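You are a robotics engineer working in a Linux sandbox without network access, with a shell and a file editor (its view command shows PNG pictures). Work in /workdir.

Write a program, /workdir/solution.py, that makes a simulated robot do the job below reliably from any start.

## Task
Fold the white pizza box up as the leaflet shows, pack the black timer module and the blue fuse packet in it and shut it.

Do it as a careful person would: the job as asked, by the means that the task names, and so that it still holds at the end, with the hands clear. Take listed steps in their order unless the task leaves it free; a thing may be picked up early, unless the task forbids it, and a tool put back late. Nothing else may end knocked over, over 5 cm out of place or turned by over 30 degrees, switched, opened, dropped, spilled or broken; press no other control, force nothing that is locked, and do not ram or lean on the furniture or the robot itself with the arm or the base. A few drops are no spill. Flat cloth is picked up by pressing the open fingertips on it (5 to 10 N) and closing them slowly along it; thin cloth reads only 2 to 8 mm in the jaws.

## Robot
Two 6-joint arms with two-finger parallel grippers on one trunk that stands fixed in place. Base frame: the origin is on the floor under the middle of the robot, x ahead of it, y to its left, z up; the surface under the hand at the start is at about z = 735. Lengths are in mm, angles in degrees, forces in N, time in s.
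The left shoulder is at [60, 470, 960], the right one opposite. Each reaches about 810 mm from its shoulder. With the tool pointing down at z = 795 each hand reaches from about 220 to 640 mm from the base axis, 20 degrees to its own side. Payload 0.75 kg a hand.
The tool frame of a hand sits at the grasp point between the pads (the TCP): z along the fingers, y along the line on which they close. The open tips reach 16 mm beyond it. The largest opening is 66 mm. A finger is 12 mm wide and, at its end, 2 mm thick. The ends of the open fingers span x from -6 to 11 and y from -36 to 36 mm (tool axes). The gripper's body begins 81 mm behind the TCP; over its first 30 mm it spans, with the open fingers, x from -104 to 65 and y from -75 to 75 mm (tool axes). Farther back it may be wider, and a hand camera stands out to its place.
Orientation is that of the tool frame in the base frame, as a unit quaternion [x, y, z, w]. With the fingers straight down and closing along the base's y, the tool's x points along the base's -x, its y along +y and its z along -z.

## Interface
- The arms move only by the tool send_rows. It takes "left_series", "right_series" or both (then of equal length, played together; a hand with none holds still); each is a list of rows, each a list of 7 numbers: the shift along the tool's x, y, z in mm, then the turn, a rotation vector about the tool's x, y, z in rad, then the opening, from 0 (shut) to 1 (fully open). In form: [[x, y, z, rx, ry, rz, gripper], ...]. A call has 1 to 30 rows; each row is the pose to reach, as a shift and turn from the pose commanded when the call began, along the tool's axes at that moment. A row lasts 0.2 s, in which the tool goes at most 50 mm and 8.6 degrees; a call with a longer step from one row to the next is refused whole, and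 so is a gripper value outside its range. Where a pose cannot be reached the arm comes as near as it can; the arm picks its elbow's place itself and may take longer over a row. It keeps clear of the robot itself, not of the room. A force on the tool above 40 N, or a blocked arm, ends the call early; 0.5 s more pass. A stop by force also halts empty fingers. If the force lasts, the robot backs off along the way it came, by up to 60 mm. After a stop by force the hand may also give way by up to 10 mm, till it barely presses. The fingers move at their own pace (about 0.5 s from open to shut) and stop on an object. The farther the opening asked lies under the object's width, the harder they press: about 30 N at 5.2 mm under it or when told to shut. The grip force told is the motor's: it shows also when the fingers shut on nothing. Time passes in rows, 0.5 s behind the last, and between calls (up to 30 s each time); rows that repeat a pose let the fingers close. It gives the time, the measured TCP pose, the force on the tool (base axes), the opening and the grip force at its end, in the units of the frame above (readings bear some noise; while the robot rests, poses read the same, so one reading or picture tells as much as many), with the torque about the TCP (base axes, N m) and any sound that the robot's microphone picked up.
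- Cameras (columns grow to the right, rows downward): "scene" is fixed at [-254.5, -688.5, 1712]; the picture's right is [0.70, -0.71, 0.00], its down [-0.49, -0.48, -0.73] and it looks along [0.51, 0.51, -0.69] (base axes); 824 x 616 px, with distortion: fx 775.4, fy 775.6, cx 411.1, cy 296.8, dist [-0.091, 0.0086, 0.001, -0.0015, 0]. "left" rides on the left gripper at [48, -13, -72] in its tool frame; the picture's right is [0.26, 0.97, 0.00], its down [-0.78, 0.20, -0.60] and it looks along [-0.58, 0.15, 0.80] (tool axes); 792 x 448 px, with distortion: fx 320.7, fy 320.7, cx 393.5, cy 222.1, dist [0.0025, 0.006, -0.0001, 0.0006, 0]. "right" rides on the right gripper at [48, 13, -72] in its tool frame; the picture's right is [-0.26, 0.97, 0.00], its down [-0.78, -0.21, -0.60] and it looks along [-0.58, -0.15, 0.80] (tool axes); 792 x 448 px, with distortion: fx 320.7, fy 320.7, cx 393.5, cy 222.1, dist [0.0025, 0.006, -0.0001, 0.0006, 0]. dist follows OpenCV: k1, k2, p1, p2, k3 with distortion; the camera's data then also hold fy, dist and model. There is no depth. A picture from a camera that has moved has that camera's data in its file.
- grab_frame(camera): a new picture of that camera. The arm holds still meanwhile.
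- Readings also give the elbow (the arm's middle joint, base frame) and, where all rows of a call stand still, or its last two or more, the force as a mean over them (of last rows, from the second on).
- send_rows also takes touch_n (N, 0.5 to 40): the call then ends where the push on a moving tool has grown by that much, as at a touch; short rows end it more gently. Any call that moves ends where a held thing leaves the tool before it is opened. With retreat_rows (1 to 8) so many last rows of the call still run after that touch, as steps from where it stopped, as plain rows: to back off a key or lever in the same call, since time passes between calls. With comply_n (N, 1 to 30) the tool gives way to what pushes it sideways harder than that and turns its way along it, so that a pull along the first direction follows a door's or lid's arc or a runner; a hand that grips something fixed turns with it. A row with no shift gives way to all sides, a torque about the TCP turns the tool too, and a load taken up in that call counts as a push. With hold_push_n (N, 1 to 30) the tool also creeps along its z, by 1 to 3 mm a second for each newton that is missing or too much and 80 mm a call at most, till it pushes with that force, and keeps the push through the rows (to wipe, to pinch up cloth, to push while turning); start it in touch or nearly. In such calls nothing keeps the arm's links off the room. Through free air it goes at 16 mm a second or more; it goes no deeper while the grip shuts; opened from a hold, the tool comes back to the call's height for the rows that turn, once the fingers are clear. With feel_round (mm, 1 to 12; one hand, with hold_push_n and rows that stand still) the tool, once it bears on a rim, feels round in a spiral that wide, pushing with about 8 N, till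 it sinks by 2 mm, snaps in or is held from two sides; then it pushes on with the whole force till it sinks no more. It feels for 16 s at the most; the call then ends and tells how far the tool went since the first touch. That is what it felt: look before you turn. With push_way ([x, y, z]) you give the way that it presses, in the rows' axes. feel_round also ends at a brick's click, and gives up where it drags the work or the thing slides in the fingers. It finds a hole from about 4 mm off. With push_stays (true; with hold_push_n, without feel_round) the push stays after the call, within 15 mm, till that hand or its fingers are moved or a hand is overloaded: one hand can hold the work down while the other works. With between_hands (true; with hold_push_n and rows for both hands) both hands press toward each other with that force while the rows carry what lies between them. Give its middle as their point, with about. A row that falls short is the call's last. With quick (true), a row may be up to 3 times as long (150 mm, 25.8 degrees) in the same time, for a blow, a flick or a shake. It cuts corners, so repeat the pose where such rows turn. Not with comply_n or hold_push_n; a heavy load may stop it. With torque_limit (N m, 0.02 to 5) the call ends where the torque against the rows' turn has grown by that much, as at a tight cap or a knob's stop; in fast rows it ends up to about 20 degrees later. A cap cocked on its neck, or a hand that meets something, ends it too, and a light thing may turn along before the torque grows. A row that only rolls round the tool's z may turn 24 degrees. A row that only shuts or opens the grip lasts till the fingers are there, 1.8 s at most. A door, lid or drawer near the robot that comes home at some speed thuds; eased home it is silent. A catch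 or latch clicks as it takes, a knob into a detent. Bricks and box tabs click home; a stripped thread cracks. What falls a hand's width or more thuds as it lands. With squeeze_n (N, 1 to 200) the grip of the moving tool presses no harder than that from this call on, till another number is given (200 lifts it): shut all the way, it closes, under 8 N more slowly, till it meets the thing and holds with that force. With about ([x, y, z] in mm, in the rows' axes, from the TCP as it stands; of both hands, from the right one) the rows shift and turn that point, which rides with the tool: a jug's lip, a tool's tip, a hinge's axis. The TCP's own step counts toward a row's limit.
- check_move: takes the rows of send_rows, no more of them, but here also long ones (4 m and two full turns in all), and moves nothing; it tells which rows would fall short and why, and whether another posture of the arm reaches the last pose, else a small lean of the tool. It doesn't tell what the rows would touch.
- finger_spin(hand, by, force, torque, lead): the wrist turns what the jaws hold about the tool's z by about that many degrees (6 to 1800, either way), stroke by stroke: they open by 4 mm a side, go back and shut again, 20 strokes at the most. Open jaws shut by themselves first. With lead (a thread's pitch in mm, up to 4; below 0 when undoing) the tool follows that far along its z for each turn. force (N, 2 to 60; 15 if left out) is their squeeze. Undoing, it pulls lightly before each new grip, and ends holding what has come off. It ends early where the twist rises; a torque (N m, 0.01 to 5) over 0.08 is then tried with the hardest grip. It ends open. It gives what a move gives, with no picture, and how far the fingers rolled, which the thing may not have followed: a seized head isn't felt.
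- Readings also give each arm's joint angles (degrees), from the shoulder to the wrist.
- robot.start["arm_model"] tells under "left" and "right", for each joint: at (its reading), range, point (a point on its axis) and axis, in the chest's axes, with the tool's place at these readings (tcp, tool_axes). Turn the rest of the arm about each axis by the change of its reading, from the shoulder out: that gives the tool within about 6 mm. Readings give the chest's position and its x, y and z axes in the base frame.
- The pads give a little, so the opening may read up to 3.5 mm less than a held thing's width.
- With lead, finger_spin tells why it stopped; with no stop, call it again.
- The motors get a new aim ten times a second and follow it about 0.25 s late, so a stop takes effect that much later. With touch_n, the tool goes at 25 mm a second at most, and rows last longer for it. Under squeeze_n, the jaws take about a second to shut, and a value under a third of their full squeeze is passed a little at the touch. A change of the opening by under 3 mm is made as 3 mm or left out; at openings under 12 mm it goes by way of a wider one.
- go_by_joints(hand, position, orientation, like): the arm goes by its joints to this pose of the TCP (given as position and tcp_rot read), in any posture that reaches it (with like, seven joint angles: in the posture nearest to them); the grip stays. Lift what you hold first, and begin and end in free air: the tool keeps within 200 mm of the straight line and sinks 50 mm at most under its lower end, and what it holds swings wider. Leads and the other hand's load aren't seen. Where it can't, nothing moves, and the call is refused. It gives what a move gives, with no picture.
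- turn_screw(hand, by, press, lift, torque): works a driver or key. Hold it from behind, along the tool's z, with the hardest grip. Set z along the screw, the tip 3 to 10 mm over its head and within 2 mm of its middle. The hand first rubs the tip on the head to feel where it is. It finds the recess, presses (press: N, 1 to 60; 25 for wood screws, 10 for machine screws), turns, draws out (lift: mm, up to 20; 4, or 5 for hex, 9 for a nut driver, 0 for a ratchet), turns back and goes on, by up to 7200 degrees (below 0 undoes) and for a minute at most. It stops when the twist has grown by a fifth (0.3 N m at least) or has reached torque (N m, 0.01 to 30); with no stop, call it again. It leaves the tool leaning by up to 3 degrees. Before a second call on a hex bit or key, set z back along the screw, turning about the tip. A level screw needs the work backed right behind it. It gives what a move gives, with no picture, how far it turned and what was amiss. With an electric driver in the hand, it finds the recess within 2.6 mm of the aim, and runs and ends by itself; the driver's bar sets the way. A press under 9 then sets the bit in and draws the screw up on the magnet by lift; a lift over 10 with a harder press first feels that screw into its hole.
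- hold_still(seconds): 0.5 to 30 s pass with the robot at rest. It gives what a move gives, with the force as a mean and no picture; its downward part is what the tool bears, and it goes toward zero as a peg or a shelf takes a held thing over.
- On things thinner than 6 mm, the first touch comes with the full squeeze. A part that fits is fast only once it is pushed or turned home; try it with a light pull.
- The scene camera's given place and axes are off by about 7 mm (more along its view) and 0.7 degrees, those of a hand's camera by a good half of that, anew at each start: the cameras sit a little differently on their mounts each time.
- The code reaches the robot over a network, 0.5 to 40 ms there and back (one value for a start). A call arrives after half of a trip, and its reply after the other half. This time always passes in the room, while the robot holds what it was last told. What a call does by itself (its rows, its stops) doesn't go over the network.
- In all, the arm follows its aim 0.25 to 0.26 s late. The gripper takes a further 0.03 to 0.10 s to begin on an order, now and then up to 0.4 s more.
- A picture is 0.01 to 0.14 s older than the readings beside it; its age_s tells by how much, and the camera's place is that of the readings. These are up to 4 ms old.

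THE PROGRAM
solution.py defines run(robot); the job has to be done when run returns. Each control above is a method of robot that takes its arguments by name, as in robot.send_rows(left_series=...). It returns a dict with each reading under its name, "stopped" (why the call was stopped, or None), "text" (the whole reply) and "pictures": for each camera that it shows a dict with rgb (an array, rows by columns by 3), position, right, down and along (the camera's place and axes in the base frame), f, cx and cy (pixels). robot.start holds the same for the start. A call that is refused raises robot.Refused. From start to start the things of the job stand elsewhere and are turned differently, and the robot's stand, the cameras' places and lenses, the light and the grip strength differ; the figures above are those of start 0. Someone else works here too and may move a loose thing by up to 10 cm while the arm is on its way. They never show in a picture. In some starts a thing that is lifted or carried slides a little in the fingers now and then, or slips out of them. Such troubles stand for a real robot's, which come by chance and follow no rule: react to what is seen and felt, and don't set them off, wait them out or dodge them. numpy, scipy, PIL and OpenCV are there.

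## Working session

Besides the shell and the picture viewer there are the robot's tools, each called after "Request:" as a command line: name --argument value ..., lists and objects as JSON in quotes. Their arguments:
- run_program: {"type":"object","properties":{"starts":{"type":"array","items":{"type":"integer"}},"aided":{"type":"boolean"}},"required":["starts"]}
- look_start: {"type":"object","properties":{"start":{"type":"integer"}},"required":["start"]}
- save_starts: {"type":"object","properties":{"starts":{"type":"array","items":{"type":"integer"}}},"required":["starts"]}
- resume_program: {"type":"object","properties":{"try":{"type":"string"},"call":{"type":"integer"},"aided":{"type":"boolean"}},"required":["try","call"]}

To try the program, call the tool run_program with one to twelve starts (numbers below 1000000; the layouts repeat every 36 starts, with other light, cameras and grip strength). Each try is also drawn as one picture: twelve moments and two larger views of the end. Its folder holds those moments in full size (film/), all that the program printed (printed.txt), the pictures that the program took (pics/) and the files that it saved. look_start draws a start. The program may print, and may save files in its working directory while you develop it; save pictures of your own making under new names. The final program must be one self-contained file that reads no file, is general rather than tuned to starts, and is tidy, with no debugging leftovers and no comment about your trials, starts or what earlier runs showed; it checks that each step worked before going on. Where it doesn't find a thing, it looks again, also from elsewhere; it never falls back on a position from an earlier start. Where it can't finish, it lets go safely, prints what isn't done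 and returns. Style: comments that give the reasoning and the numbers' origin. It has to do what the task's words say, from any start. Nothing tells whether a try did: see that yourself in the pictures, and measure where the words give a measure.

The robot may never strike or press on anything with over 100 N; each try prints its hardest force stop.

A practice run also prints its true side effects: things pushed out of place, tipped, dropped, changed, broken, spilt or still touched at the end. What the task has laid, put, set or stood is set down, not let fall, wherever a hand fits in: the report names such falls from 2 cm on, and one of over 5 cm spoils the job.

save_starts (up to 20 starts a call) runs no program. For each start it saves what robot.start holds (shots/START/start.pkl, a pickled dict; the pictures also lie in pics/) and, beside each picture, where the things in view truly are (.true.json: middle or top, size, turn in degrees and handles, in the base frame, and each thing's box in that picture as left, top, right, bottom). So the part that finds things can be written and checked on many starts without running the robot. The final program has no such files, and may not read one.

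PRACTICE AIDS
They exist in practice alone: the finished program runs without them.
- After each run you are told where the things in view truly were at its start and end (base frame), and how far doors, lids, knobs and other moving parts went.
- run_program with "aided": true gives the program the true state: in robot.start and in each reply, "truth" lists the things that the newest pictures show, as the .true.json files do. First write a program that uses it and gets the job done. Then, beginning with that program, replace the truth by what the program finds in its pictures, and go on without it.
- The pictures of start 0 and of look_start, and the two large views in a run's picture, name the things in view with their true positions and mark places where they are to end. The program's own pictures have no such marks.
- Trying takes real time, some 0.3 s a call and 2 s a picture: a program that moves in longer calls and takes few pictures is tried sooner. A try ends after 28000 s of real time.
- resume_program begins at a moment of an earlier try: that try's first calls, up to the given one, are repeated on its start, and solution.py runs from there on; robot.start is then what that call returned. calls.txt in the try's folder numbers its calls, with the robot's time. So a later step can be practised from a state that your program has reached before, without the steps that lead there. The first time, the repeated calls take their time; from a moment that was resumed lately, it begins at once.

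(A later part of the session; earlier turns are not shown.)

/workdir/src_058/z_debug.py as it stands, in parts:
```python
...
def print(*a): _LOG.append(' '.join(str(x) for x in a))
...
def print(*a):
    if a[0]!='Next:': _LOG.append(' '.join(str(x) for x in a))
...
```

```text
truly, at the end (base frame, mm): white pizza box middle [365.0, -60.0, 736.0], turned 0.0 degrees; white pizza box inside top [365.0, -58.0, 738.0], turned 0.0 degrees; white pizza box wall top middle [365.0, -118.0, 780.0], turned to 81.4 degrees (shut 90.0, open 0.0); white pizza box lid middle [365.0, -53.0, 776.0], turned to 96.0 degrees (shut 90.0, open 0.0); white pizza box inner wall middle [365.0, -114.0, 759.0], turned to 97.5 degrees (shut 90.0, open 0.0); white pizza box front wall middle [364.0, -121.0, 758.0], turned to 89.4 degrees (shut 90.0, open 0.0); white pizza box left lid wing middle [279.0, -54.0, 760.0], turned to 94.3 degrees (shut 90.0, open 0.0); white pizza box lid flap middle [365.0, -110.0, 756.0], turned to 83.5 degrees (shut 90.0, open 0.0); white pizza box left side middle [274.0, -59.0, 758.0], turned to 91.0 degrees (shut 90.0, open 0.0); white pizza box left back ear middle [298.0, -1.0, 757.0], turned to 89.4 degrees (shut 90.0, open 0.0); white pizza box back wall middle [365.0, 3.0, 758.0], turned to 87.3 degrees (shut 90.0, open 0.0); small goods board middle [363.0, -241.0, 739.0], turned 79.0 degrees; white pizza box right side middle [456.0, -60.0, 758.0], turned to 89.8 degrees (shut 90.0, open 0.0)
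truly, parts that move: white pizza box left back ear turns from 90 (shut) to 0 (open) degrees: 0 at the start, -13.3 to 152.5 on the way, 89.4 at the end; white pizza box left side turns from 90 (shut) to 0 (open) degrees: 0 at the start, 0 to 140.7 on the way, 91 at the end; white pizza box left lid wing turns from 90 (shut) to 0 (open) degrees: 0 at the start, 0 to 160.9 on the way, 94.3 at the end; white pizza box back wall turns from 90 (shut) to 0 (open) degrees: -0 at the start, -2.3 to 90.6 on the way, 87.3 at the end; white pizza box lid turns from 90 (shut) to 0 (open) degrees: -0 at the start, -0.2 to 96 on the way, 96 at the end; white pizza box left front ear turns from 90 (shut) to 0 (open) degrees: -0 at the start, -13.4 to 146 on the way, 89.6 at the end; white pizza box lid flap turns from 90 (shut) to 0 (open) degrees: 0 at the start, -0.1 to 105.3 on the way, 83.5 at the end; white pizza box front wall turns from 90 (shut) to 0 (open) degrees: -0 at the start, -0.1 to 91.8 on the way, 89.4 at the end
Next: lift side-
Next: lift side+
Next: fold side-
Next: fold side+
Next: ear front ear+
Next: ear front ear-
Next: ear back ear-
Next: ear back ear+
Next: tip front
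Next: roll front
Next: tip flap
Next: fold flap
Next: tip wing-
Next: tip wing+
Next: fold wing+
Next: fold wing-
Next: raise back
Next: pack timer module
Next: pack fuse packet
Next: shut lid
The box is folded, packed and shut.

start 146: the program ran to its end; ended at 1267 s after 577 calls; force stops 0; side effects: none; picture: runs/059_start146/film.png
truly, at the start (base frame, mm): white pizza box middle [464.0, 36.0, 736.0], turned 9.0 degrees; black timer module middle [484.0, -236.0, 752.0], turned -95.0 degrees; white pizza box inside top [464.0, 38.0, 738.0], turned 9.0 degrees; blue fuse packet middle [404.0, -229.0, 752.0], turned -95.0 degrees; white pizza box left back ear middle [340.0, 100.0, 736.0], turned to 0.0 degrees (shut 90.0, open 0.0); white pizza box left lid wing middle [337.0, 182.0, 736.0], turned to 0.0 degrees (shut 90.0, open 0.0); white pizza box left side middle [352.0, 19.0, 736.0], turned to 0.0 degrees (shut 90.0, open 0.0); white pizza box back wall middle [451.0, 119.0, 736.0], turned to -0.0 degrees (shut 90.0, open 0.0); small goods board middle [439.0, -232.0, 739.0], turned -95.0 degrees; white pizza box lid middle [439.0, 196.0, 736.0], turned to -0.0 degrees (shut 90.0, open 0.0); white pizza box left front ear middle [366.0, -65.0, 736.0], turned to -0.0 degrees (shut 90.0, open 0.0); white pizza box lid flap middle [427.0, 268.0, 736.0], turned to 0.0 degrees (shut 90.0, open 0.0); white pizza box front wall middle [477.0, -46.0, 736.0], turned to -0.0 degrees (shut 90.0, open 0.0); white pizza box inner wall middle [485.0, -95.0, 736.0], turned to 0.0 degrees (shut 90.0, open 0.0); white pizza box right back ear middle [563.0, 136.0, 736.0], turned to 0.0 degrees (shut 90.0, open 0.0); white pizza box right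 lid wing middle [540.0, 214.0, 736.0], turned to 0.0 degrees (shut 90.0, open 0.0)
truly, at the end (base frame, mm): white pizza box middle [352.0, -60.0, 736.0], turned -1.0 degrees; white pizza box inside top [352.0, -59.0, 738.0], turned -1.0 degrees; white pizza box wall top middle [351.0, -119.0, 780.0], turned to 80.5 degrees (shut 90.0, open 0.0); white pizza box lid middle [352.0, -53.0, 776.0], turned to 96.0 degrees (shut 90.0, open 0.0); white pizza box inner wall middle [351.0, -115.0, 760.0], turned to 98.4 degrees (shut 90.0, open 0.0); white pizza box front wall middle [351.0, -122.0, 758.0], turned to 89.4 degrees (shut 90.0, open 0.0); white pizza box lid flap middle [352.0, -111.0, 756.0], turned to 83.5 degrees (shut 90.0, open 0.0); white pizza box right lid wing middle [438.0, -56.0, 760.0], turned to 96.1 degrees (shut 90.0, open 0.0); white pizza box right side middle [444.0, -62.0, 758.0], turned to 90.1 degrees (shut 90.0, open 0.0); white pizza box left lid wing middle [266.0, -54.0, 760.0], turned to 92.7 degrees (shut 90.0, open 0.0); white pizza box left side middle [261.0, -59.0, 758.0], turned to 90.4 degrees (shut 90.0, open 0.0); white pizza box back wall middle [353.0, 2.0, 758.0], turned to 87.3 degrees (shut 90.0, open 0.0); white pizza box right back ear middle [420.0, -3.0, 758.0], turned to 89.4 degrees (shut 90.0, open 0.0); small goods board middle [439.0, -232.0, 739.0], turned -95.0 degrees; yellow towel middle [609.0, -437.0, 759.0], its own corners [[627.0, -353.0, 738.0], [683.0, -443.0, 740.0], [641.0, -587.0, 748.0], [632.0, -372.0, 775.0]], 24% lying open
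truly, parts that move: white pizza box left back ear turns from 90 (shut) to 0 (open) degrees: 0 at the start, -17.5 to 152.3 on the way, 89.4 at the end; white pizza box left lid wing turns from 90 (shut) to 0 (open) degrees: 0 at the start, 0 to 158.7 on the way, 92.7 at the end; white pizza box left side turns from 90 (shut) to 0 (open) degrees: 0 at the start, 0 to 142.2 on the way, 90.4 at the end; white pizza box back wall turns from 90 (shut) to 0 (open) degrees: -0 at the start, -2.1 to 90.6 on the way, 87.3 at the end; white pizza box lid turns from 90 (shut) to 0 (open) degrees: -0 at the start, -0.2 to 96 on the way, 96 at the end; white pizza box left front ear turns from 90 (shut) to 0 (open) degrees: -0 at the start, -17.5 to 145.4 on the way, 89.6 at the end; white pizza box lid flap turns from 90 (shut) to 0 (open) degrees: 0 at the start, -0.1 to 103 on the way, 83.5 at the end; white pizza box front wall turns from 90 (shut) to 0 (open) degrees: -0 at the start, -0.1 to 91.8 on the way, 89.4 at the end
Next: lift side-
Next: lift side+
Next: fold side-
Next: fold side+
Next: ear front ear+
Next: ear front ear-
Next: ear back ear-
Next: ear back ear+
Next: tip front
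Next: roll front
Next: tip flap
Next: fold flap
Next: tip wing-
Next: tip wing+
Next: fold wing+
Next: fold wing-
Next: raise back
That went wrong: row 28 (row 28: the arm would meet the other arm; short by 4.0 mm and 0.0 degrees)
Next: pack timer module
Next: pack fuse packet
Next: shut lid
The box is folded, packed and shut.

start 149: the program ran to its end; ended at 1406 s after 566 calls; force stops 0; side effects: none; picture: runs/059_start149/film.png
truly, at the start (base frame, mm): white pizza box middle [389.0, 1.0, 736.0], turned -2.0 degrees; black timer module middle [470.0, -244.0, 752.0], turned -94.0 degrees; white pizza box inside top [389.0, 2.0, 738.0], turned -2.0 degrees; blue fuse packet middle [390.0, -239.0, 752.0], turned -94.0 degrees; yellow towel middle [609.0, -437.0, 759.0], its own corners [[627.0, -353.0, 738.0], [683.0, -443.0, 740.0], [641.0, -587.0, 748.0], [632.0, -372.0, 775.0]], 24% lying open; white pizza box left side middle [276.0, 5.0, 736.0], turned to 0.0 degrees (shut 90.0, open 0.0); white pizza box left back ear middle [279.0, 87.0, 736.0], turned to 0.0 degrees (shut 90.0, open 0.0); small goods board middle [425.0, -241.0, 739.0], turned -94.0 degrees; white pizza box back wall middle [392.0, 84.0, 736.0], turned to -0.0 degrees (shut 90.0, open 0.0); white pizza box left lid wing middle [292.0, 168.0, 736.0], turned to 0.0 degrees (shut 90.0, open 0.0); white pizza box left front ear middle [273.0, -80.0, 736.0], turned to -0.0 degrees (shut 90.0, open 0.0); white pizza box lid middle [395.0, 162.0, 736.0], turned to -0.0 degrees (shut 90.0, open 0.0); white pizza box front wall middle [386.0, -82.0, 736.0], turned to -0.0 degrees (shut 90.0, open 0.0); white pizza box wall top middle [385.0, -107.0, 736.0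], turned to -0.0 degrees (shut 90.0, open 0.0); white pizza box inner wall middle [384.0, -132.0, 736.0], turned to 0.0 degrees (shut 90.0, open 0.0); white pizza box lid flap middle [397.0, 235.0, 736.0], turned to 0.0 degrees (shut 90.0, open 0.0)
truly, at the end (base frame, mm): white pizza box middle [367.0, -35.0, 736.0], turned 0.0 degrees; black timer module middle [470.0, -244.0, 752.0], turned -94.0 degrees; white pizza box inside top [367.0, -34.0, 738.0], turned 0.0 degrees; blue fuse packet middle [390.0, -239.0, 752.0], turned -94.0 degrees; white pizza box left lid wing middle [281.0, 128.0, 752.0], turned to 98.1 degrees (shut 90.0, open 0.0); white pizza box lid middle [366.0, 126.0, 737.0], turned to -0.2 degrees (shut 90.0, open 0.0); white pizza box right lid wing middle [451.0, 129.0, 752.0], turned to 96.3 degrees (shut 90.0, open 0.0); white pizza box lid flap middle [366.0, 199.0, 740.0], turned to 13.3 degrees (shut 90.0, open 0.0); white pizza box left back ear middle [299.0, 23.0, 758.0], turned to 88.2 degrees (shut 90.0, open 0.0); white pizza box back wall middle [366.0, 48.0, 737.0], turned to 0.2 degrees (shut 90.0, open 0.0); white pizza box right back ear middle [434.0, 24.0, 758.0], turned to 87.6 degrees (shut 90.0, open 0.0); white pizza box left side middle [275.0, -36.0, 758.0], turned to 89.5 degrees (shut 90.0, open 0.0); white pizza box right side middle [459.0, -35.0, 758.0], turned to 89.1 degrees (shut 90.0, open 0.0); white pizza box wall top middle [367.0, -94.0, 780.0], turned to 82.4 degrees (shut 90.0, open 0.0); white pizza box inner wall middle [367.0, -90.0, 759.0], turned to 96.6 degrees (shut 90.0, open 0.0); white pizza box front wall middle [367.0, -97.0, 758.0], turned to 89.4 degrees (shut 90.0, open 0.0)
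truly, parts that move: white pizza box left side turns from 90 (shut) to 0 (open) degrees: 0 at the start, 0 to 138.3 on the way, 89.5 at the end; white pizza box left back ear turns from 90 (shut) to 0 (open) degrees: 0 at the start, -8.3 to 152.8 on the way, 88.2 at the end; white pizza box back wall turns from 90 (shut) to 0 (open) degrees: -0 at the start, -2.2 to 14.7 on the way, 0.2 at the end; white pizza box left lid wing turns from 90 (shut) to 0 (open) degrees: 0 at the start, 0 to 164.4 on the way, 98.1 at the end; white pizza box left front ear turns from 90 (shut) to 0 (open) degrees: -0 at the start, -8.3 to 147 on the way, 89.5 at the end; white pizza box lid turns from 90 (shut) to 0 (open) degrees: -0 at the start, -0.7 to 2.5 on the way, -0.2 at the end; white pizza box front wall turns from 90 (shut) to 0 (open) degrees: -0 at the start, -0.1 to 92.1 on the way, 89.4 at the end; white pizza box wall top turns from 90 (shut) to 0 (open) degrees: -0 at the start, -0 to 82.6 on the way, 82.4 at the end
Next: lift side-
Next: lift side-
Next: lift side+
Next: fold side-
Next: fold side+
Next: ear front ear+
Next: ear front ear-
Next: ear back ear-
Next: ear back ear+
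Next: tip front
Next: roll front
Next: tip flap
Next: fold flap
Next: tip wing-
Next: tip wing+
Next: fold wing+
Next: fold wing-
Next: raise back
Next: raise back
Next: raise back
Next: raise back
Next: raise back
Next: raise back
Next: raise back
Stopped, since the step "raise back" did not work. Not done: raise back, pack timer module, pack fuse packet, shut lid.

start 152: the program ran to its end; ended at 1898 s after 803 calls; force stops 0; side effects: none; picture: runs/059_start152/film.png
truly, at the start (base frame, mm): white pizza box middle [438.0, 47.0, 736.0], turned -2.0 degrees; black timer module middle [412.0, -228.0, 752.0], turned 80.0 degrees; white pizza box inside top [438.0, 49.0, 738.0], turned -2.0 degrees; blue fuse packet middle [490.0, -242.0, 752.0], turned 80.0 degrees; small goods board middle [456.0, -236.0, 739.0], turned 80.0 degrees; white pizza box left side middle [324.0, 52.0, 736.0], turned to 0.0 degrees (shut 90.0, open 0.0); white pizza box inner wall middle [432.0, -86.0, 736.0], turned to 0.0 degrees (shut 90.0, open 0.0); white pizza box left front ear middle [321.0, -34.0, 736.0], turned to -0.0 degrees (shut 90.0, open 0.0); white pizza box left back ear middle [328.0, 134.0, 736.0], turned to 0.0 degrees (shut 90.0, open 0.0); white pizza box wall top middle [433.0, -61.0, 736.0], turned to -0.0 degrees (shut 90.0, open 0.0); white pizza box front wall middle [434.0, -36.0, 736.0], turned to -0.0 degrees (shut 90.0, open 0.0); white pizza box left lid wing middle [342.0, 215.0, 736.0], turned to 0.0 degrees (shut 90.0, open 0.0); white pizza box back wall middle [441.0, 130.0, 736.0], turned to -0.0 degrees (shut 90.0, open 0.0); white pizza box right front ear middle [547.0, -43.0, 736.0], turned to -0.0 degrees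 (shut 90.0, open 0.0); white pizza box lid middle [444.0, 208.0, 736.0], turned to -0.0 degrees (shut 90.0, open 0.0); white pizza box right side middle [551.0, 42.0, 736.0], turned to 0.0 degrees (shut 90.0, open 0.0)
truly, at the end (base frame, mm): white pizza box middle [399.0, -20.0, 736.0], turned 0.0 degrees; black timer module middle [351.0, 15.0, 746.0], turned -3.0 degrees; white pizza box inside top [399.0, -18.0, 738.0], turned 0.0 degrees; blue fuse packet middle [402.0, 15.0, 746.0], turned 87.0 degrees; white pizza box lid flap middle [399.0, 32.0, 885.0], turned to 67.3 degrees (shut 90.0, open 0.0); white pizza box lid middle [399.0, 59.0, 826.0], turned to 48.6 degrees (shut 90.0, open 0.0); white pizza box left lid wing middle [315.0, 44.0, 826.0], turned to 99.6 degrees (shut 90.0, open 0.0); white pizza box inner wall middle [399.0, -105.0, 779.0], turned to 61.7 degrees (shut 90.0, open 0.0); white pizza box right lid wing middle [485.0, 43.0, 826.0], turned to 94.6 degrees (shut 90.0, open 0.0); white pizza box wall top middle [399.0, -119.0, 761.0], turned to 45.0 degrees (shut 90.0, open 0.0); white pizza box right front ear middle [465.0, -83.0, 760.0], turned to 79.6 degrees (shut 90.0, open 0.0); white pizza box front wall middle [399.0, -100.0, 747.0], turned to 30.1 degrees (shut 90.0, open 0.0); white pizza box left front ear middle [331.0, -82.0, 761.0], turned to 79.7 degrees (shut 90.0, open 0.0); white pizza box left back ear middle [329.0, 40.0, 761.0], turned to 88.4 degrees (shut 90.0, open 0.0); white pizza box back wall middle [399.0, 55.0, 753.0], turned to 51.4 degrees (shut 90.0, open 0.0); white pizza box right side middle [492.0, -20.0, 758.0], turned to 85.8 degrees (shut 90.0, open 0.0)
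truly, parts that move: white pizza box left side turns from 90 (shut) to 0 (open) degrees: 0 at the start, 0 to 139.7 on the way, 82.8 at the end; white pizza box inner wall turns from 90 (shut) to 0 (open) degrees: 0 at the start, 0 to 110.1 on the way, 61.7 at the end; white pizza box left front ear turns from 90 (shut) to 0 (open) degrees: -0 at the start, -11.3 to 146.6 on the way, 79.7 at the end; white pizza box left back ear turns from 90 (shut) to 0 (open) degrees: 0 at the start, -11.3 to 152.4 on the way, 88.4 at the end; white pizza box wall top turns from 90 (shut) to 0 (open) degrees: -0 at the start, -0 to 89.9 on the way, 45 at the end; white pizza box front wall turns from 90 (shut) to 0 (open) degrees: -0 at the start, -1.3 to 91.1 on the way, 30.1 at the end; white pizza box left lid wing turns from 90 (shut) to 0 (open) degrees: 0 at the start, 0 to 168.2 on the way, 99.6 at the end; white pizza box back wall turns from 90 (shut) to 0 (open) degrees: -0 at the start, -3.3 to 90.7 on the way, 51.4 at the end
Next: lift side-
Next: lift side+
Next: fold side-
Next: fold side+
Next: ear front ear+
Next: ear front ear-
Next: ear back ear-
Next: ear back ear+
Next: tip front
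Next: roll front
Next: tip flap
Next: fold flap
Next: tip wing-
Next: tip wing+
Next: fold wing+
Next: fold wing-
Next: raise back
Next: pack timer module
Next: pack fuse packet
Next: shut lid
That went wrong: the flap did not go in
That went wrong: the box was not seen
That went wrong: the box was not seen
That went wrong: the box was not seen
Next: shut lid
Next: shut lid
That went wrong: the flap did not go in
Next: shut lid
Next: shut lid
Next: shut lid
Next: shut lid
Stopped, since the step "shut lid" did not work. Not done: shut lid.

start 155: the program ran to its end; ended at 1140 s after 491 calls; force stops 0; side effects: none; picture: runs/059_start155/film.png
truly, at the start (base frame, mm): white pizza box middle [392.0, 81.0, 736.0], turned -24.0 degrees; black timer module middle [382.0, -258.0, 752.0], turned 34.0 degrees; white pizza box inside top [393.0, 83.0, 738.0], turned -24.0 degrees; blue fuse packet middle [427.0, -324.0, 752.0], turned 34.0 degrees; small goods board middle [407.0, -295.0, 739.0], turned 34.0 degrees; white pizza box left side middle [289.0, 128.0, 736.0], turned to 0.0 degrees (shut 90.0, open 0.0); white pizza box inner wall middle [338.0, -40.0, 736.0], turned to 0.0 degrees (shut 90.0, open 0.0); white pizza box front wall middle [358.0, 5.0, 736.0], turned to -0.0 degrees (shut 90.0, open 0.0); white pizza box left front ear middle [254.0, 50.0, 736.0], turned to -0.0 degrees (shut 90.0, open 0.0); white pizza box back wall middle [426.0, 157.0, 736.0], turned to -0.0 degrees (shut 90.0, open 0.0); white pizza box left back ear middle [323.0, 203.0, 736.0], turned to 0.0 degrees (shut 90.0, open 0.0); white pizza box wall top middle [348.0, -18.0, 736.0], turned to -0.0 degrees (shut 90.0, open 0.0); white pizza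 box right front ear middle [460.0, -43.0, 736.0], turned to -0.0 degrees (shut 90.0, open 0.0); white pizza box right side middle [495.0, 35.0, 736.0], turned to 0.0 degrees (shut 90.0, open 0.0); white pizza box lid middle [458.0, 228.0, 736.0], turned to -0.0 degrees (shut 90.0, open 0.0); white pizza box left lid wing middle [366.0, 273.0, 736.0], turned to 0.0 degrees (shut 90.0, open 0.0)
truly, at the end (base frame, mm): white pizza box middle [399.0, -43.0, 736.0], turned 29.0 degrees; white pizza box inside top [398.0, -41.0, 738.0], turned 29.0 degrees; white pizza box wall top middle [428.0, -94.0, 780.0], turned to 87.5 degrees (shut 90.0, open 0.0); white pizza box left lid wing middle [322.0, -81.0, 761.0], turned to 95.6 degrees (shut 90.0, open 0.0); white pizza box left side middle [320.0, -88.0, 758.0], turned to 90.3 degrees (shut 90.0, open 0.0); white pizza box lid middle [396.0, -37.0, 777.0], turned to 95.2 degrees (shut 90.0, open 0.0); white pizza box inner wall middle [426.0, -91.0, 759.0], turned to 91.6 degrees (shut 90.0, open 0.0); white pizza box front wall middle [430.0, -97.0, 758.0], turned to 89.3 degrees (shut 90.0, open 0.0); white pizza box lid flap middle [424.0, -87.0, 757.0], turned to 84.3 degrees (shut 90.0, open 0.0); white pizza box left back ear middle [312.0, -25.0, 758.0], turned to 89.5 degrees (shut 90.0, open 0.0); white pizza box back wall middle [368.0, 12.0, 758.0], turned to 87.3 degrees (shut 90.0, open 0.0); white pizza box right front ear middle [484.0, -62.0, 758.0], turned to 89.6 degrees (shut 90.0, open 0.0); white pizza box right lid wing middle [471.0, 3.0, 761.0], turned to 97.9 degrees (shut 90.0, open 0.0); white pizza box right side middle [479.0, 2.0, 758.0], turned to 90.6 degrees (shut 90.0, open 0.0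); small goods board middle [410.0, -296.0, 739.0], turned 33.0 degrees; box leaflet middle [758.0, -4.0, 868.0], turned -101.0 degrees
truly, parts that move: white pizza box left side turns from 90 (shut) to 0 (open) degrees: 0 at the start, 0 to 139.4 on the way, 90.3 at the end; white pizza box inner wall turns from 90 (shut) to 0 (open) degrees: 0 at the start, 0 to 109.4 on the way, 91.6 at the end; white pizza box front wall turns from 90 (shut) to 0 (open) degrees: -0 at the start, -0.1 to 91.2 on the way, 89.3 at the end; white pizza box left front ear turns from 90 (shut) to 0 (open) degrees: -0 at the start, -10.5 to 145.8 on the way, 89.5 at the end; white pizza box back wall turns from 90 (shut) to 0 (open) degrees: -0 at the start, -1.5 to 90.6 on the way, 87.3 at the end; white pizza box left back ear turns from 90 (shut) to 0 (open) degrees: 0 at the start, -10.5 to 152.6 on the way, 89.5 at the end; white pizza box wall top turns from 90 (shut) to 0 (open) degrees: -0 at the start, -0 to 87.6 on the way, 87.5 at the end; white pizza box right front ear turns from 90 (shut) to 0 (open) degrees: -0 at the start, -21.7 to 146.3 on the way, 89.6 at the end
Next: lift side-
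Next: lift side+
Next: fold side-
Next: fold side+
Next: ear front ear+
Next: ear front ear-
Next: ear back ear-
Next: ear back ear+
Next: tip front
Next: roll front
Next: tip flap
Next: fold flap
Next: tip wing-
Next: tip wing+
Next: fold wing+
Next: fold wing-
Next: raise back
Next: pack timer module
Next: pack fuse packet
Next: shut lid
The box is folded, packed and shut.

start 158: the program ran to its end; ended at 1250 s after 544 calls; force stops 0; side effects: none; picture: runs/059_start158/film.png
truly, at the start (base frame, mm): white pizza box middle [445.0, 81.0, 736.0], turned 12.0 degrees; black timer module middle [373.0, -335.0, 752.0], turned 169.0 degrees; white pizza box inside top [444.0, 82.0, 738.0], turned 12.0 degrees; blue fuse packet middle [387.0, -257.0, 752.0], turned 169.0 degrees; small goods board middle [381.0, -291.0, 739.0], turned 169.0 degrees; white pizza box left side middle [334.0, 58.0, 736.0], turned to 0.0 degrees (shut 90.0, open 0.0); white pizza box left front ear middle [351.0, -26.0, 736.0], turned to -0.0 degrees (shut 90.0, open 0.0); yellow towel middle [609.0, -437.0, 759.0], its own corners [[627.0, -353.0, 738.0], [683.0, -443.0, 740.0], [641.0, -587.0, 748.0], [632.0, -372.0, 775.0]], 24% lying open; white pizza box left back ear middle [317.0, 139.0, 736.0], turned to 0.0 degrees (shut 90.0, open 0.0); white pizza box front wall middle [461.0, -1.0, 736.0], turned to -0.0 degrees (shut 90.0, open 0.0); white pizza box wall top middle [467.0, -25.0, 736.0], turned to -0.0 degrees (shut 90.0, open 0.0); white pizza box inner wall middle [472.0, -49.0, 736.0], turned to 0.0 degrees (shut 90.0, open 0.0); white pizza box back wall middle [428.0, 162.0, 736.0], turned to -0.0 degrees (shut 90.0, open 0.0);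 white pizza box left lid wing middle [310.0, 220.0, 736.0], turned to 0.0 degrees (shut 90.0, open 0.0); white pizza box lid middle [412.0, 239.0, 736.0], turned to -0.0 degrees (shut 90.0, open 0.0); white pizza box right side middle [555.0, 104.0, 736.0], turned to 0.0 degrees (shut 90.0, open 0.0)
truly, at the end (base frame, mm): white pizza box inside top [359.0, -36.0, 738.0], turned 0.0 degrees; white pizza box wall top middle [359.0, -97.0, 780.0], turned to 81.8 degrees (shut 90.0, open 0.0); white pizza box front wall middle [359.0, -100.0, 758.0], turned to 89.4 degrees (shut 90.0, open 0.0); white pizza box inner wall middle [359.0, -93.0, 759.0], turned to 97.2 degrees (shut 90.0, open 0.0); white pizza box lid flap middle [359.0, -88.0, 756.0], turned to 83.7 degrees (shut 90.0, open 0.0); white pizza box lid middle [359.0, -31.0, 776.0], turned to 95.8 degrees (shut 90.0, open 0.0); white pizza box left lid wing middle [273.0, -33.0, 760.0], turned to 95.6 degrees (shut 90.0, open 0.0); white pizza box right lid wing middle [443.0, -33.0, 761.0], turned to 101.2 degrees (shut 90.0, open 0.0); white pizza box left side middle [268.0, -38.0, 758.0], turned to 91.1 degrees (shut 90.0, open 0.0); white pizza box right side middle [450.0, -38.0, 758.0], turned to 89.7 degrees (shut 90.0, open 0.0); white pizza box back wall middle [359.0, 24.0, 758.0], turned to 87.5 degrees (shut 90.0, open 0.0); small goods board middle [381.0, -291.0, 739.0], turned 169.0 degrees; yellow towel middle [609.0, -437.0, 759.0], its own corners [[627.0, -353.0, 738.0], [683.0, -443.0, 740.0], [641.0, -587.0, 748.0], [632.0, -372.0, 775.0]], 24% lying open; box leaflet middle [779.0, -31.0, 868.0], turned -80.0 degrees
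truly, parts that move: white pizza box left side turns from 90 (shut) to 0 (open) degrees: 0 at the start, 0 to 137.7 on the way, 91.1 at the end; white pizza box left front ear turns from 90 (shut) to 0 (open) degrees: -0 at the start, -7.2 to 146 on the way, 89.6 at the end; white pizza box left back ear turns from 90 (shut) to 0 (open) degrees: 0 at the start, -7.2 to 152.2 on the way, 89.6 at the end; white pizza box front wall turns from 90 (shut) to 0 (open) degrees: -0 at the start, -0.1 to 92 on the way, 89.4 at the end; white pizza box wall top turns from 90 (shut) to 0 (open) degrees: -0 at the start, -0.1 to 81.9 on the way, 81.8 at the end; white pizza box inner wall turns from 90 (shut) to 0 (open) degrees: 0 at the start, -0.3 to 121.2 on the way, 97.2 at the end; white pizza box back wall turns from 90 (shut) to 0 (open) degrees: -0 at the start, -2.4 to 90.6 on the way, 87.5 at the end; white pizza box left lid wing turns from 90 (shut) to 0 (open) degrees: 0 at the start, 0 to 162.5 on the way, 95.6 at the end
Next: lift side-
Next: lift side+
Next: fold side-
Next: fold side+
Next: ear front ear+
Next: ear front ear-
Next: ear back ear-
Next: ear back ear+
Next: tip front
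Next: roll front
Next: tip flap
Next: fold flap
Next: tip wing-
Next: tip wing+
Next: fold wing+
Next: fold wing-
Next: raise back
Next: pack timer module
That went wrong: the timer module is no longer where it was
Next: pack timer module
Next: pack fuse packet
Next: shut lid
That went wrong: the box was not seen
The box is folded, packed and shut.

start 161: the program ran to its end; ended at 1526 s after 684 calls; force stops 0; side effects: none; picture: runs/059_start161/film.png
truly, at the start (base frame, mm): white pizza box middle [475.0, 30.0, 736.0], turned -2.0 degrees; black timer module middle [545.0, -227.0, 752.0], turned -19.0 degrees; white pizza box inside top [475.0, 32.0, 738.0], turned -2.0 degrees; blue fuse packet middle [519.0, -303.0, 752.0], turned -19.0 degrees; small goods board middle [531.0, -270.0, 739.0], turned -19.0 degrees; white pizza box inner wall middle [472.0, -102.0, 736.0], turned to 0.0 degrees (shut 90.0, open 0.0); white pizza box left back ear middle [365.0, 116.0, 736.0], turned to 0.0 degrees (shut 90.0, open 0.0); white pizza box left side middle [362.0, 33.0, 736.0], turned to 0.0 degrees (shut 90.0, open 0.0); white pizza box wall top middle [472.0, -78.0, 736.0], turned to -0.0 degrees (shut 90.0, open 0.0); white pizza box left lid wing middle [377.0, 197.0, 736.0], turned to 0.0 degrees (shut 90.0, open 0.0); white pizza box front wall middle [473.0, -53.0, 736.0], turned to -0.0 degrees (shut 90.0, open 0.0); white pizza box back wall middle [478.0, 114.0, 736.0], turned to -0.0 degrees (shut 90.0, open 0.0); white pizza box left front ear middle [360.0, -52.0, 736.0], turned to -0.0 degrees (shut 90.0, open 0.0); white pizza box lid middle [480.0, 191.0, 736.0], turned to -0.0 degrees (shut 90.0, open 0.0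); white pizza box right front ear middle [586.0, -58.0, 736.0], turned to -0.0 degrees (shut 90.0, open 0.0); white pizza box lid flap middle [482.0, 265.0, 736.0], turned to 0.0 degrees (shut 90.0, open 0.0)
truly, at the end (base frame, mm): white pizza box inside top [446.0, -19.0, 738.0], turned -10.0 degrees; white pizza box wall top middle [435.0, -78.0, 780.0], turned to 81.8 degrees (shut 90.0, open 0.0); white pizza box front wall middle [435.0, -81.0, 758.0], turned to 89.4 degrees (shut 90.0, open 0.0); white pizza box inner wall middle [436.0, -74.0, 759.0], turned to 97.1 degrees (shut 90.0, open 0.0); white pizza box lid middle [447.0, -14.0, 776.0], turned to 96.0 degrees (shut 90.0, open 0.0); white pizza box lid flap middle [437.0, -70.0, 756.0], turned to 83.5 degrees (shut 90.0, open 0.0); white pizza box left back ear middle [391.0, 49.0, 758.0], turned to 89.5 degrees (shut 90.0, open 0.0); white pizza box back wall middle [457.0, 41.0, 758.0], turned to 87.3 degrees (shut 90.0, open 0.0); white pizza box left lid wing middle [361.0, 0.0, 760.0], turned to 89.0 degrees (shut 90.0, open 0.0); white pizza box left side middle [356.0, -4.0, 758.0], turned to 89.9 degrees (shut 90.0, open 0.0); white pizza box right lid wing middle [531.0, -31.0, 760.0], turned to 94.8 degrees (shut 90.0, open 0.0); white pizza box right side middle [536.0, -37.0, 758.0], turned to 89.8 degrees (shut 90.0, open 0.0); small goods board middle [531.0, -269.0, 739.0], turned -19.0 degrees
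truly, parts that move: white pizza box inner wall turns from 90 (shut) to 0 (open) degrees: 0 at the start, 0 to 119.8 on the way, 97.1 at the end; white pizza box left back ear turns from 90 (shut) to 0 (open) degrees: 0 at the start, -14 to 153.4 on the way, 89.5 at the end; white pizza box left side turns from 90 (shut) to 0 (open) degrees: 0 at the start, 0 to 140.8 on the way, 89.9 at the end; white pizza box wall top turns from 90 (shut) to 0 (open) degrees: -0 at the start, -0.1 to 82.1 on the way, 81.8 at the end; white pizza box left lid wing turns from 90 (shut) to 0 (open) degrees: 0 at the start, 0 to 153.2 on the way, 89 at the end; white pizza box front wall turns from 90 (shut) to 0 (open) degrees: -0 at the start, -0.7 to 91.7 on the way, 89.4 at the end; white pizza box back wall turns from 90 (shut) to 0 (open) degrees: -0 at the start, -2.2 to 90.6 on the way, 87.3 at the end; white pizza box left front ear turns from 90 (shut) to 0 (open) degrees: -0 at the start, -14.1 to 146.1 on the way, 89.5 at the end
Next: lift side-
Next: lift side+
Next: fold side-
Next: fold side+
Next: ear front ear+
Next: ear front ear-
Next: ear back ear-
Next: ear back ear+
Next: tip front
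Next: roll front
Next: tip flap
Next: fold flap
Next: tip wing-
Next: tip wing+
Next: fold wing+
Next: fold wing-
Next: fold wing+
Next: ear back ear-
Next: raise back
Next: pack timer module
Next: pack fuse packet
Next: shut lid
The box is folded, packed and shut.

start 164: the program ran to its end; ended at 1299 s after 586 calls; force stops 0; side effects: none; picture: runs/059_start164/film.png
truly, at the start (base frame, mm): white pizza box middle [474.0, -34.0, 736.0], turned 16.0 degrees; black timer module middle [369.0, -241.0, 752.0], turned 18.0 degrees; white pizza box inside top [473.0, -32.0, 738.0], turned 16.0 degrees; blue fuse packet middle [394.0, -317.0, 752.0], turned 18.0 degrees; small goods board middle [383.0, -284.0, 739.0], turned 18.0 degrees; white pizza box left front ear middle [388.0, -146.0, 736.0], turned to -0.0 degrees (shut 90.0, open 0.0); white pizza box left back ear middle [343.0, 16.0, 736.0], turned to 0.0 degrees (shut 90.0, open 0.0); white pizza box left lid wing middle [331.0, 97.0, 736.0], turned to 0.0 degrees (shut 90.0, open 0.0); white pizza box left side middle [365.0, -64.0, 736.0], turned to 0.0 degrees (shut 90.0, open 0.0); white pizza box back wall middle [451.0, 47.0, 736.0], turned to -0.0 degrees (shut 90.0, open 0.0); white pizza box lid middle [430.0, 122.0, 736.0], turned to -0.0 degrees (shut 90.0, open 0.0); white pizza box inner wall middle [509.0, -161.0, 736.0], turned to 0.0 degrees (shut 90.0, open 0.0); white pizza box wall top middle [503.0, -138.0, 736.0], turned to -0.0 degrees (shut 90.0, open 0.0); white pizza box lid flap middle [411.0, 193.0, 736.0], turned to 0.0 degrees (shut 90.0, open 0.0); white pizza box front wall middle [496.0, -114.0, 736.0], turned to -0.0 degrees (shut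 90.0, open 0.0); white pizza box right lid wing middle [529.0, 152.0, 736.0], turned to 0.0 degrees (shut 90.0, open 0.0)
truly, at the end (base frame, mm): white pizza box middle [361.0, -79.0, 736.0], turned 29.0 degrees; white pizza box inside top [360.0, -78.0, 738.0], turned 29.0 degrees; white pizza box lid middle [358.0, -73.0, 777.0], turned to 95.2 degrees (shut 90.0, open 0.0); white pizza box wall top middle [389.0, -131.0, 780.0], turned to 83.0 degrees (shut 90.0, open 0.0); white pizza box left lid wing middle [283.0, -116.0, 761.0], turned to 94.3 degrees (shut 90.0, open 0.0); white pizza box left side middle [281.0, -124.0, 758.0], turned to 90.1 degrees (shut 90.0, open 0.0); white pizza box left back ear middle [274.0, -61.0, 758.0], turned to 89.4 degrees (shut 90.0, open 0.0); white pizza box inner wall middle [387.0, -127.0, 759.0], turned to 96.0 degrees (shut 90.0, open 0.0); white pizza box lid flap middle [385.0, -123.0, 757.0], turned to 84.4 degrees (shut 90.0, open 0.0); white pizza box front wall middle [391.0, -134.0, 758.0], turned to 89.3 degrees (shut 90.0, open 0.0); white pizza box back wall middle [331.0, -25.0, 758.0], turned to 87.3 degrees (shut 90.0, open 0.0); white pizza box right front ear middle [446.0, -99.0, 758.0], turned to 89.5 degrees (shut 90.0, open 0.0); white pizza box right lid wing middle [433.0, -34.0, 761.0], turned to 97.5 degrees (shut 90.0, open 0.0); white pizza box right side middle [441.0, -35.0, 758.0], turned to 89.7 degrees (shut 90.0, open 0.0); small goods board middle [379.0, -286.0, 739.0], turned 20.0 degrees
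truly, parts that move: white pizza box left front ear turns from 90 (shut) to 0 (open) degrees: -0 at the start, -12.8 to 145.9 on the way, 89.5 at the end; white pizza box left back ear turns from 90 (shut) to 0 (open) degrees: 0 at the start, -12.7 to 152.4 on the way, 89.4 at the end; white pizza box left lid wing turns from 90 (shut) to 0 (open) degrees: 0 at the start, 0 to 161.2 on the way, 94.3 at the end; white pizza box left side turns from 90 (shut) to 0 (open) degrees: 0 at the start, 0 to 140.1 on the way, 90.1 at the end; white pizza box back wall turns from 90 (shut) to 0 (open) degrees: -0 at the start, -1.3 to 90.6 on the way, 87.3 at the end; white pizza box lid turns from 90 (shut) to 0 (open) degrees: -0 at the start, -0.3 to 95.2 on the way, 95.2 at the end; white pizza box inner wall turns from 90 (shut) to 0 (open) degrees: 0 at the start, 0 to 110.5 on the way, 96 at the end; white pizza box wall top turns from 90 (shut) to 0 (open) degrees: -0 at the start, -0.1 to 83.1 on the way, 83 at the end
Next: lift side-
Next: lift side-
Next: lift side+
Next: fold side-
Next: fold side+
Next: ear front ear+
Next: ear front ear-
Next: ear back ear-
Next: ear back ear+
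Next: tip front
Next: roll front
Next: tip flap
Next: fold flap
Next: tip wing-
Next: tip wing+
Next: fold wing+
Next: fold wing-
Next: raise back
Next: pack timer module
Next: pack fuse packet
That went wrong: the fuse packet is no longer where it was
Next: pack fuse packet
Next: shut lid
The box is folded, packed and shut.

start 167: the program ran to its end; ended at 1372 s after 590 calls; force stops 0; side effects: none; picture: runs/059_start167/film.png
truly, at the start (base frame, mm): white pizza box middle [312.0, 29.0, 736.0], turned -6.0 degrees; black timer module middle [283.0, -278.0, 752.0], turned 109.0 degrees; white pizza box inside top [312.0, 31.0, 738.0], turned -6.0 degrees; blue fuse packet middle [359.0, -251.0, 752.0], turned 109.0 degrees; yellow towel middle [559.0, -387.0, 759.0], its own corners [[577.0, -303.0, 738.0], [633.0, -393.0, 740.0], [591.0, -537.0, 748.0], [582.0, -322.0, 775.0]], 24% lying open; small goods board middle [326.0, -263.0, 739.0], turned 109.0 degrees; white pizza box back wall middle [320.0, 112.0, 736.0], turned to -0.0 degrees (shut 90.0, open 0.0); white pizza box right back ear middle [433.0, 100.0, 736.0], turned to 0.0 degrees (shut 90.0, open 0.0); white pizza box right side middle [424.0, 17.0, 736.0], turned to 0.0 degrees (shut 90.0, open 0.0); white pizza box lid middle [328.0, 189.0, 736.0], turned to -0.0 degrees (shut 90.0, open 0.0); white pizza box front wall middle [303.0, -54.0, 736.0], turned to -0.0 degrees (shut 90.0, open 0.0); white pizza box right lid wing middle [431.0, 181.0, 736.0], turned to 0.0 degrees (shut 90.0, open 0.0); white pizza box left back ear middle [208.0, 122.0, 736.0], turned to 0.0 degrees (shut 90.0, open 0.0); white pizza box left side middle [199.0, 40.0, 736.0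], turned to -0.0 degrees (shut 90.0, open 0.0); white pizza box right front ear middle [416.0, -68.0, 736.0], turned to -0.0 degrees (shut 90.0, open 0.0); white pizza box wall top middle [301.0, -79.0, 736.0], turned to -0.0 degrees (shut 90.0, open 0.0)
truly, at the end (base frame, mm): white pizza box inside top [361.0, -35.0, 738.0], turned 0.0 degrees; white pizza box wall top middle [361.0, -95.0, 780.0], turned to 82.6 degrees (shut 90.0, open 0.0); white pizza box lid middle [361.0, -30.0, 776.0], turned to 96.0 degrees (shut 90.0, open 0.0); white pizza box inner wall middle [361.0, -92.0, 759.0], turned to 96.3 degrees (shut 90.0, open 0.0); white pizza box front wall middle [361.0, -99.0, 758.0], turned to 89.4 degrees (shut 90.0, open 0.0); white pizza box lid flap middle [361.0, -87.0, 756.0], turned to 83.5 degrees (shut 90.0, open 0.0); white pizza box back wall middle [361.0, 26.0, 758.0], turned to 87.3 degrees (shut 90.0, open 0.0); white pizza box left lid wing middle [276.0, -32.0, 760.0], turned to 96.5 degrees (shut 90.0, open 0.0); white pizza box left side middle [269.0, -37.0, 758.0], turned to 89.7 degrees (shut 90.0, open 0.0); white pizza box right lid wing middle [447.0, -31.0, 760.0], turned to 94.7 degrees (shut 90.0, open 0.0); white pizza box right side middle [452.0, -37.0, 758.0], turned to 90.5 degrees (shut 90.0, open 0.0); small goods board middle [326.0, -263.0, 739.0], turned 109.0 degrees; yellow towel middle [559.0, -387.0, 759.0], its own corners [[577.0, -303.0, 738.0], [633.0, -393.0, 740.0], [591.0, -537.0, 748.0], [582.0, -322.0, 775.0]], 24% lying open
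truly, parts that move: white pizza box back wall turns from 90 (shut) to 0 (open) degrees: -0 at the start, -1.4 to 90.6 on the way, 87.3 at the end; white pizza box right back ear turns from 90 (shut) to 0 (open) degrees: 0 at the start, -9 to 151.6 on the way, 89.4 at the end; white pizza box right side turns from 90 (shut) to 0 (open) degrees: 0 at the start, 0 to 138.7 on the way, 90.5 at the end; white pizza box lid turns from 90 (shut) to 0 (open) degrees: -0 at the start, -0.1 to 96 on the way, 96 at the end; white pizza box front wall turns from 90 (shut) to 0 (open) degrees: -0 at the start, -0.2 to 92.1 on the way, 89.4 at the end; white pizza box right lid wing turns from 90 (shut) to 0 (open) degrees: 0 at the start, 0 to 160.1 on the way, 94.7 at the end; white pizza box left back ear turns from 90 (shut) to 0 (open) degrees: 0 at the start, -24.5 to 152.7 on the way, 89.5 at the end; white pizza box left side turns from 90 (shut) to 0 (open) degrees: -0 at the start, -0 to 144.8 on the way, 89.7 at the end
Next: lift side-
Next: lift side+
Next: fold side-
Next: fold side+
Next: ear front ear+
Next: ear front ear-
Next: ear back ear-
Next: ear back ear+
Next: tip front
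Next: roll front
Next: tip flap
Next: fold flap
Next: tip wing-
Next: tip wing+
Next: fold wing+
Next: fold wing-
Next: raise back
Next: pack timer module
Next: pack fuse packet
Next: shut lid
The box is folded, packed and shut.

start 170: the program ran to its end; ended at 1376 s after 607 calls; force stops 1, the hardest at 40 N; side effects: none; picture: runs/059_start170/film.png
truly, at the start (base frame, mm): white pizza box middle [444.0, 46.0, 736.0], turned 22.0 degrees; black timer module middle [426.0, -235.0, 752.0], turned -100.0 degrees; white pizza box inside top [444.0, 48.0, 738.0], turned 22.0 degrees; blue fuse packet middle [347.0, -221.0, 752.0], turned -100.0 degrees; white pizza box left back ear middle [308.0, 80.0, 736.0], turned to 0.0 degrees (shut 90.0, open 0.0); white pizza box left side middle [340.0, 3.0, 736.0], turned to 0.0 degrees (shut 90.0, open 0.0); white pizza box back wall middle [413.0, 123.0, 736.0], turned to -0.0 degrees (shut 90.0, open 0.0); white pizza box left lid wing middle [287.0, 159.0, 736.0], turned to 0.0 degrees (shut 90.0, open 0.0); white pizza box lid middle [383.0, 196.0, 736.0], turned to -0.0 degrees (shut 90.0, open 0.0); white pizza box left front ear middle [372.0, -76.0, 736.0], turned to -0.0 degrees (shut 90.0, open 0.0); white pizza box front wall middle [476.0, -31.0, 736.0], turned to -0.0 degrees (shut 90.0, open 0.0); white pizza box lid flap middle [355.0, 264.0, 736.0], turned to 0.0 degrees (shut 90.0, open 0.0); white pizza box wall top middle [485.0, -54.0, 736.0], turned to -0.0 degrees (shut 90.0, open 0.0); white pizza box right back ear middle [517.0, 166.0, 736.0], turned to 0.0 degrees (shut 90.0, open 0.0); small goods board middle [381.0, -227.0, 739.0], turned -100.0 degrees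; white pizza box right side middle [549.0, 89.0, 736.0], turned to 0.0 degrees (shut 90.0, open 0.0)
truly, at the end (base frame, mm): white pizza box middle [356.0, -12.0, 736.0], turned 0.0 degrees; white pizza box inside top [356.0, -11.0, 738.0], turned 0.0 degrees; white pizza box wall top middle [357.0, -71.0, 780.0], turned to 82.0 degrees (shut 90.0, open 0.0); white pizza box front wall middle [357.0, -74.0, 758.0], turned to 89.4 degrees (shut 90.0, open 0.0); white pizza box inner wall middle [357.0, -67.0, 759.0], turned to 96.9 degrees (shut 90.0, open 0.0); white pizza box back wall middle [356.0, 50.0, 758.0], turned to 87.4 degrees (shut 90.0, open 0.0); white pizza box lid flap middle [356.0, -62.0, 756.0], turned to 83.6 degrees (shut 90.0, open 0.0); white pizza box lid middle [356.0, -5.0, 776.0], turned to 95.9 degrees (shut 90.0, open 0.0); white pizza box left back ear middle [289.0, 46.0, 758.0], turned to 89.7 degrees (shut 90.0, open 0.0); white pizza box left lid wing middle [271.0, -8.0, 760.0], turned to 98.2 degrees (shut 90.0, open 0.0); white pizza box left side middle [265.0, -13.0, 758.0], turned to 89.7 degrees (shut 90.0, open 0.0); small goods board middle [381.0, -227.0, 739.0], turned -100.0 degrees; white pizza box right lid wing middle [440.0, -6.0, 761.0], turned to 100.9 degrees (shut 90.0, open 0.0); white pizza box right side middle [448.0, -12.0, 758.0], turned to 89.7 degrees (shut 90.0, open 0.0)
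truly, parts that move: white pizza box left back ear turns from 90 (shut) to 0 (open) degrees: 0 at the start, -18.7 to 152.2 on the way, 89.7 at the end; white pizza box left side turns from 90 (shut) to 0 (open) degrees: 0 at the start, 0 to 142.7 on the way, 89.7 at the end; white pizza box back wall turns from 90 (shut) to 0 (open) degrees: -0 at the start, -1.9 to 90.8 on the way, 87.4 at the end; white pizza box left lid wing turns from 90 (shut) to 0 (open) degrees: 0 at the start, 0 to 165.7 on the way, 98.2 at the end; white pizza box lid turns from 90 (shut) to 0 (open) degrees: -0 at the start, -0 to 95.9 on the way, 95.9 at the end; white pizza box left front ear turns from 90 (shut) to 0 (open) degrees: -0 at the start, -6.6 to 146.2 on the way, 90.1 at the end; white pizza box front wall turns from 90 (shut) to 0 (open) degrees: -0 at the start, -0.1 to 91.7 on the way, 89.4 at the end; white pizza box lid flap turns from 90 (shut) to 0 (open) degrees: 0 at the start, 0 to 96.8 on the way, 83.6 at the end
That went wrong: stopped in row 15 (right hand): the force on the tool passed its limit at 40 N (the readings are from after the stop); the commanded pose is now the measured one
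Next: lift side-
Next: lift side+
Next: fold side-
Next: fold side+
Next: ear front ear+
Next: ear front ear-
Next: ear back ear-
Next: ear back ear+
Next: tip front
Next: roll front
Next: tip flap
Next: fold flap
Next: tip wing-
Next: tip wing+
Next: fold wing+
Next: fold wing-
Next: ear back ear+
Next: raise back
Next: pack timer module
Next: pack fuse packet
Next: shut lid
The box is folded, packed and shut.
```

```bash
cd /workdir
python3 - <<'E'
import glob,re
for s in (149,152):
    L=[l.split() for l in open(f'runs/059_start{s}/calls.txt')]
    P=sorted(glob.glob(f'runs/059_start{s}/pics/*.png'),key=lambda p:int(p.split('/')[-1].split('_')[0]));P=[p for p in P if '/000_' not in p]
    G=[l for l in L if l[-1]=='grab_frame'];print(s,len(P),len(G))
    out=[]
    for i,(g,p) in enumerate(zip(G,P)):
        if i and int(G[i-1][0])==int(g[0])-1 and int(g[0])>(290 if s==149 else 480): out.append(f"{int(g[0])-2}:{p.split('/')[-1][:3]}")
    print(' '.join(out))
E
```

```text
149 155 155
299:345 315:362 331:379 348:396 358:407 375:425 388:438 399:450 412:464 424:476 437:490 446:499 462:516 474:529 489:544 504:560 519:576 535:593 551:609 564:623
152 193 193
480:534 508:563 519:574 549:605 572:629 575:632 578:636 581:639 595:654 624:684 643:703 675:736 688:749 718:780 730:792 758:821 789:853 801:865
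```

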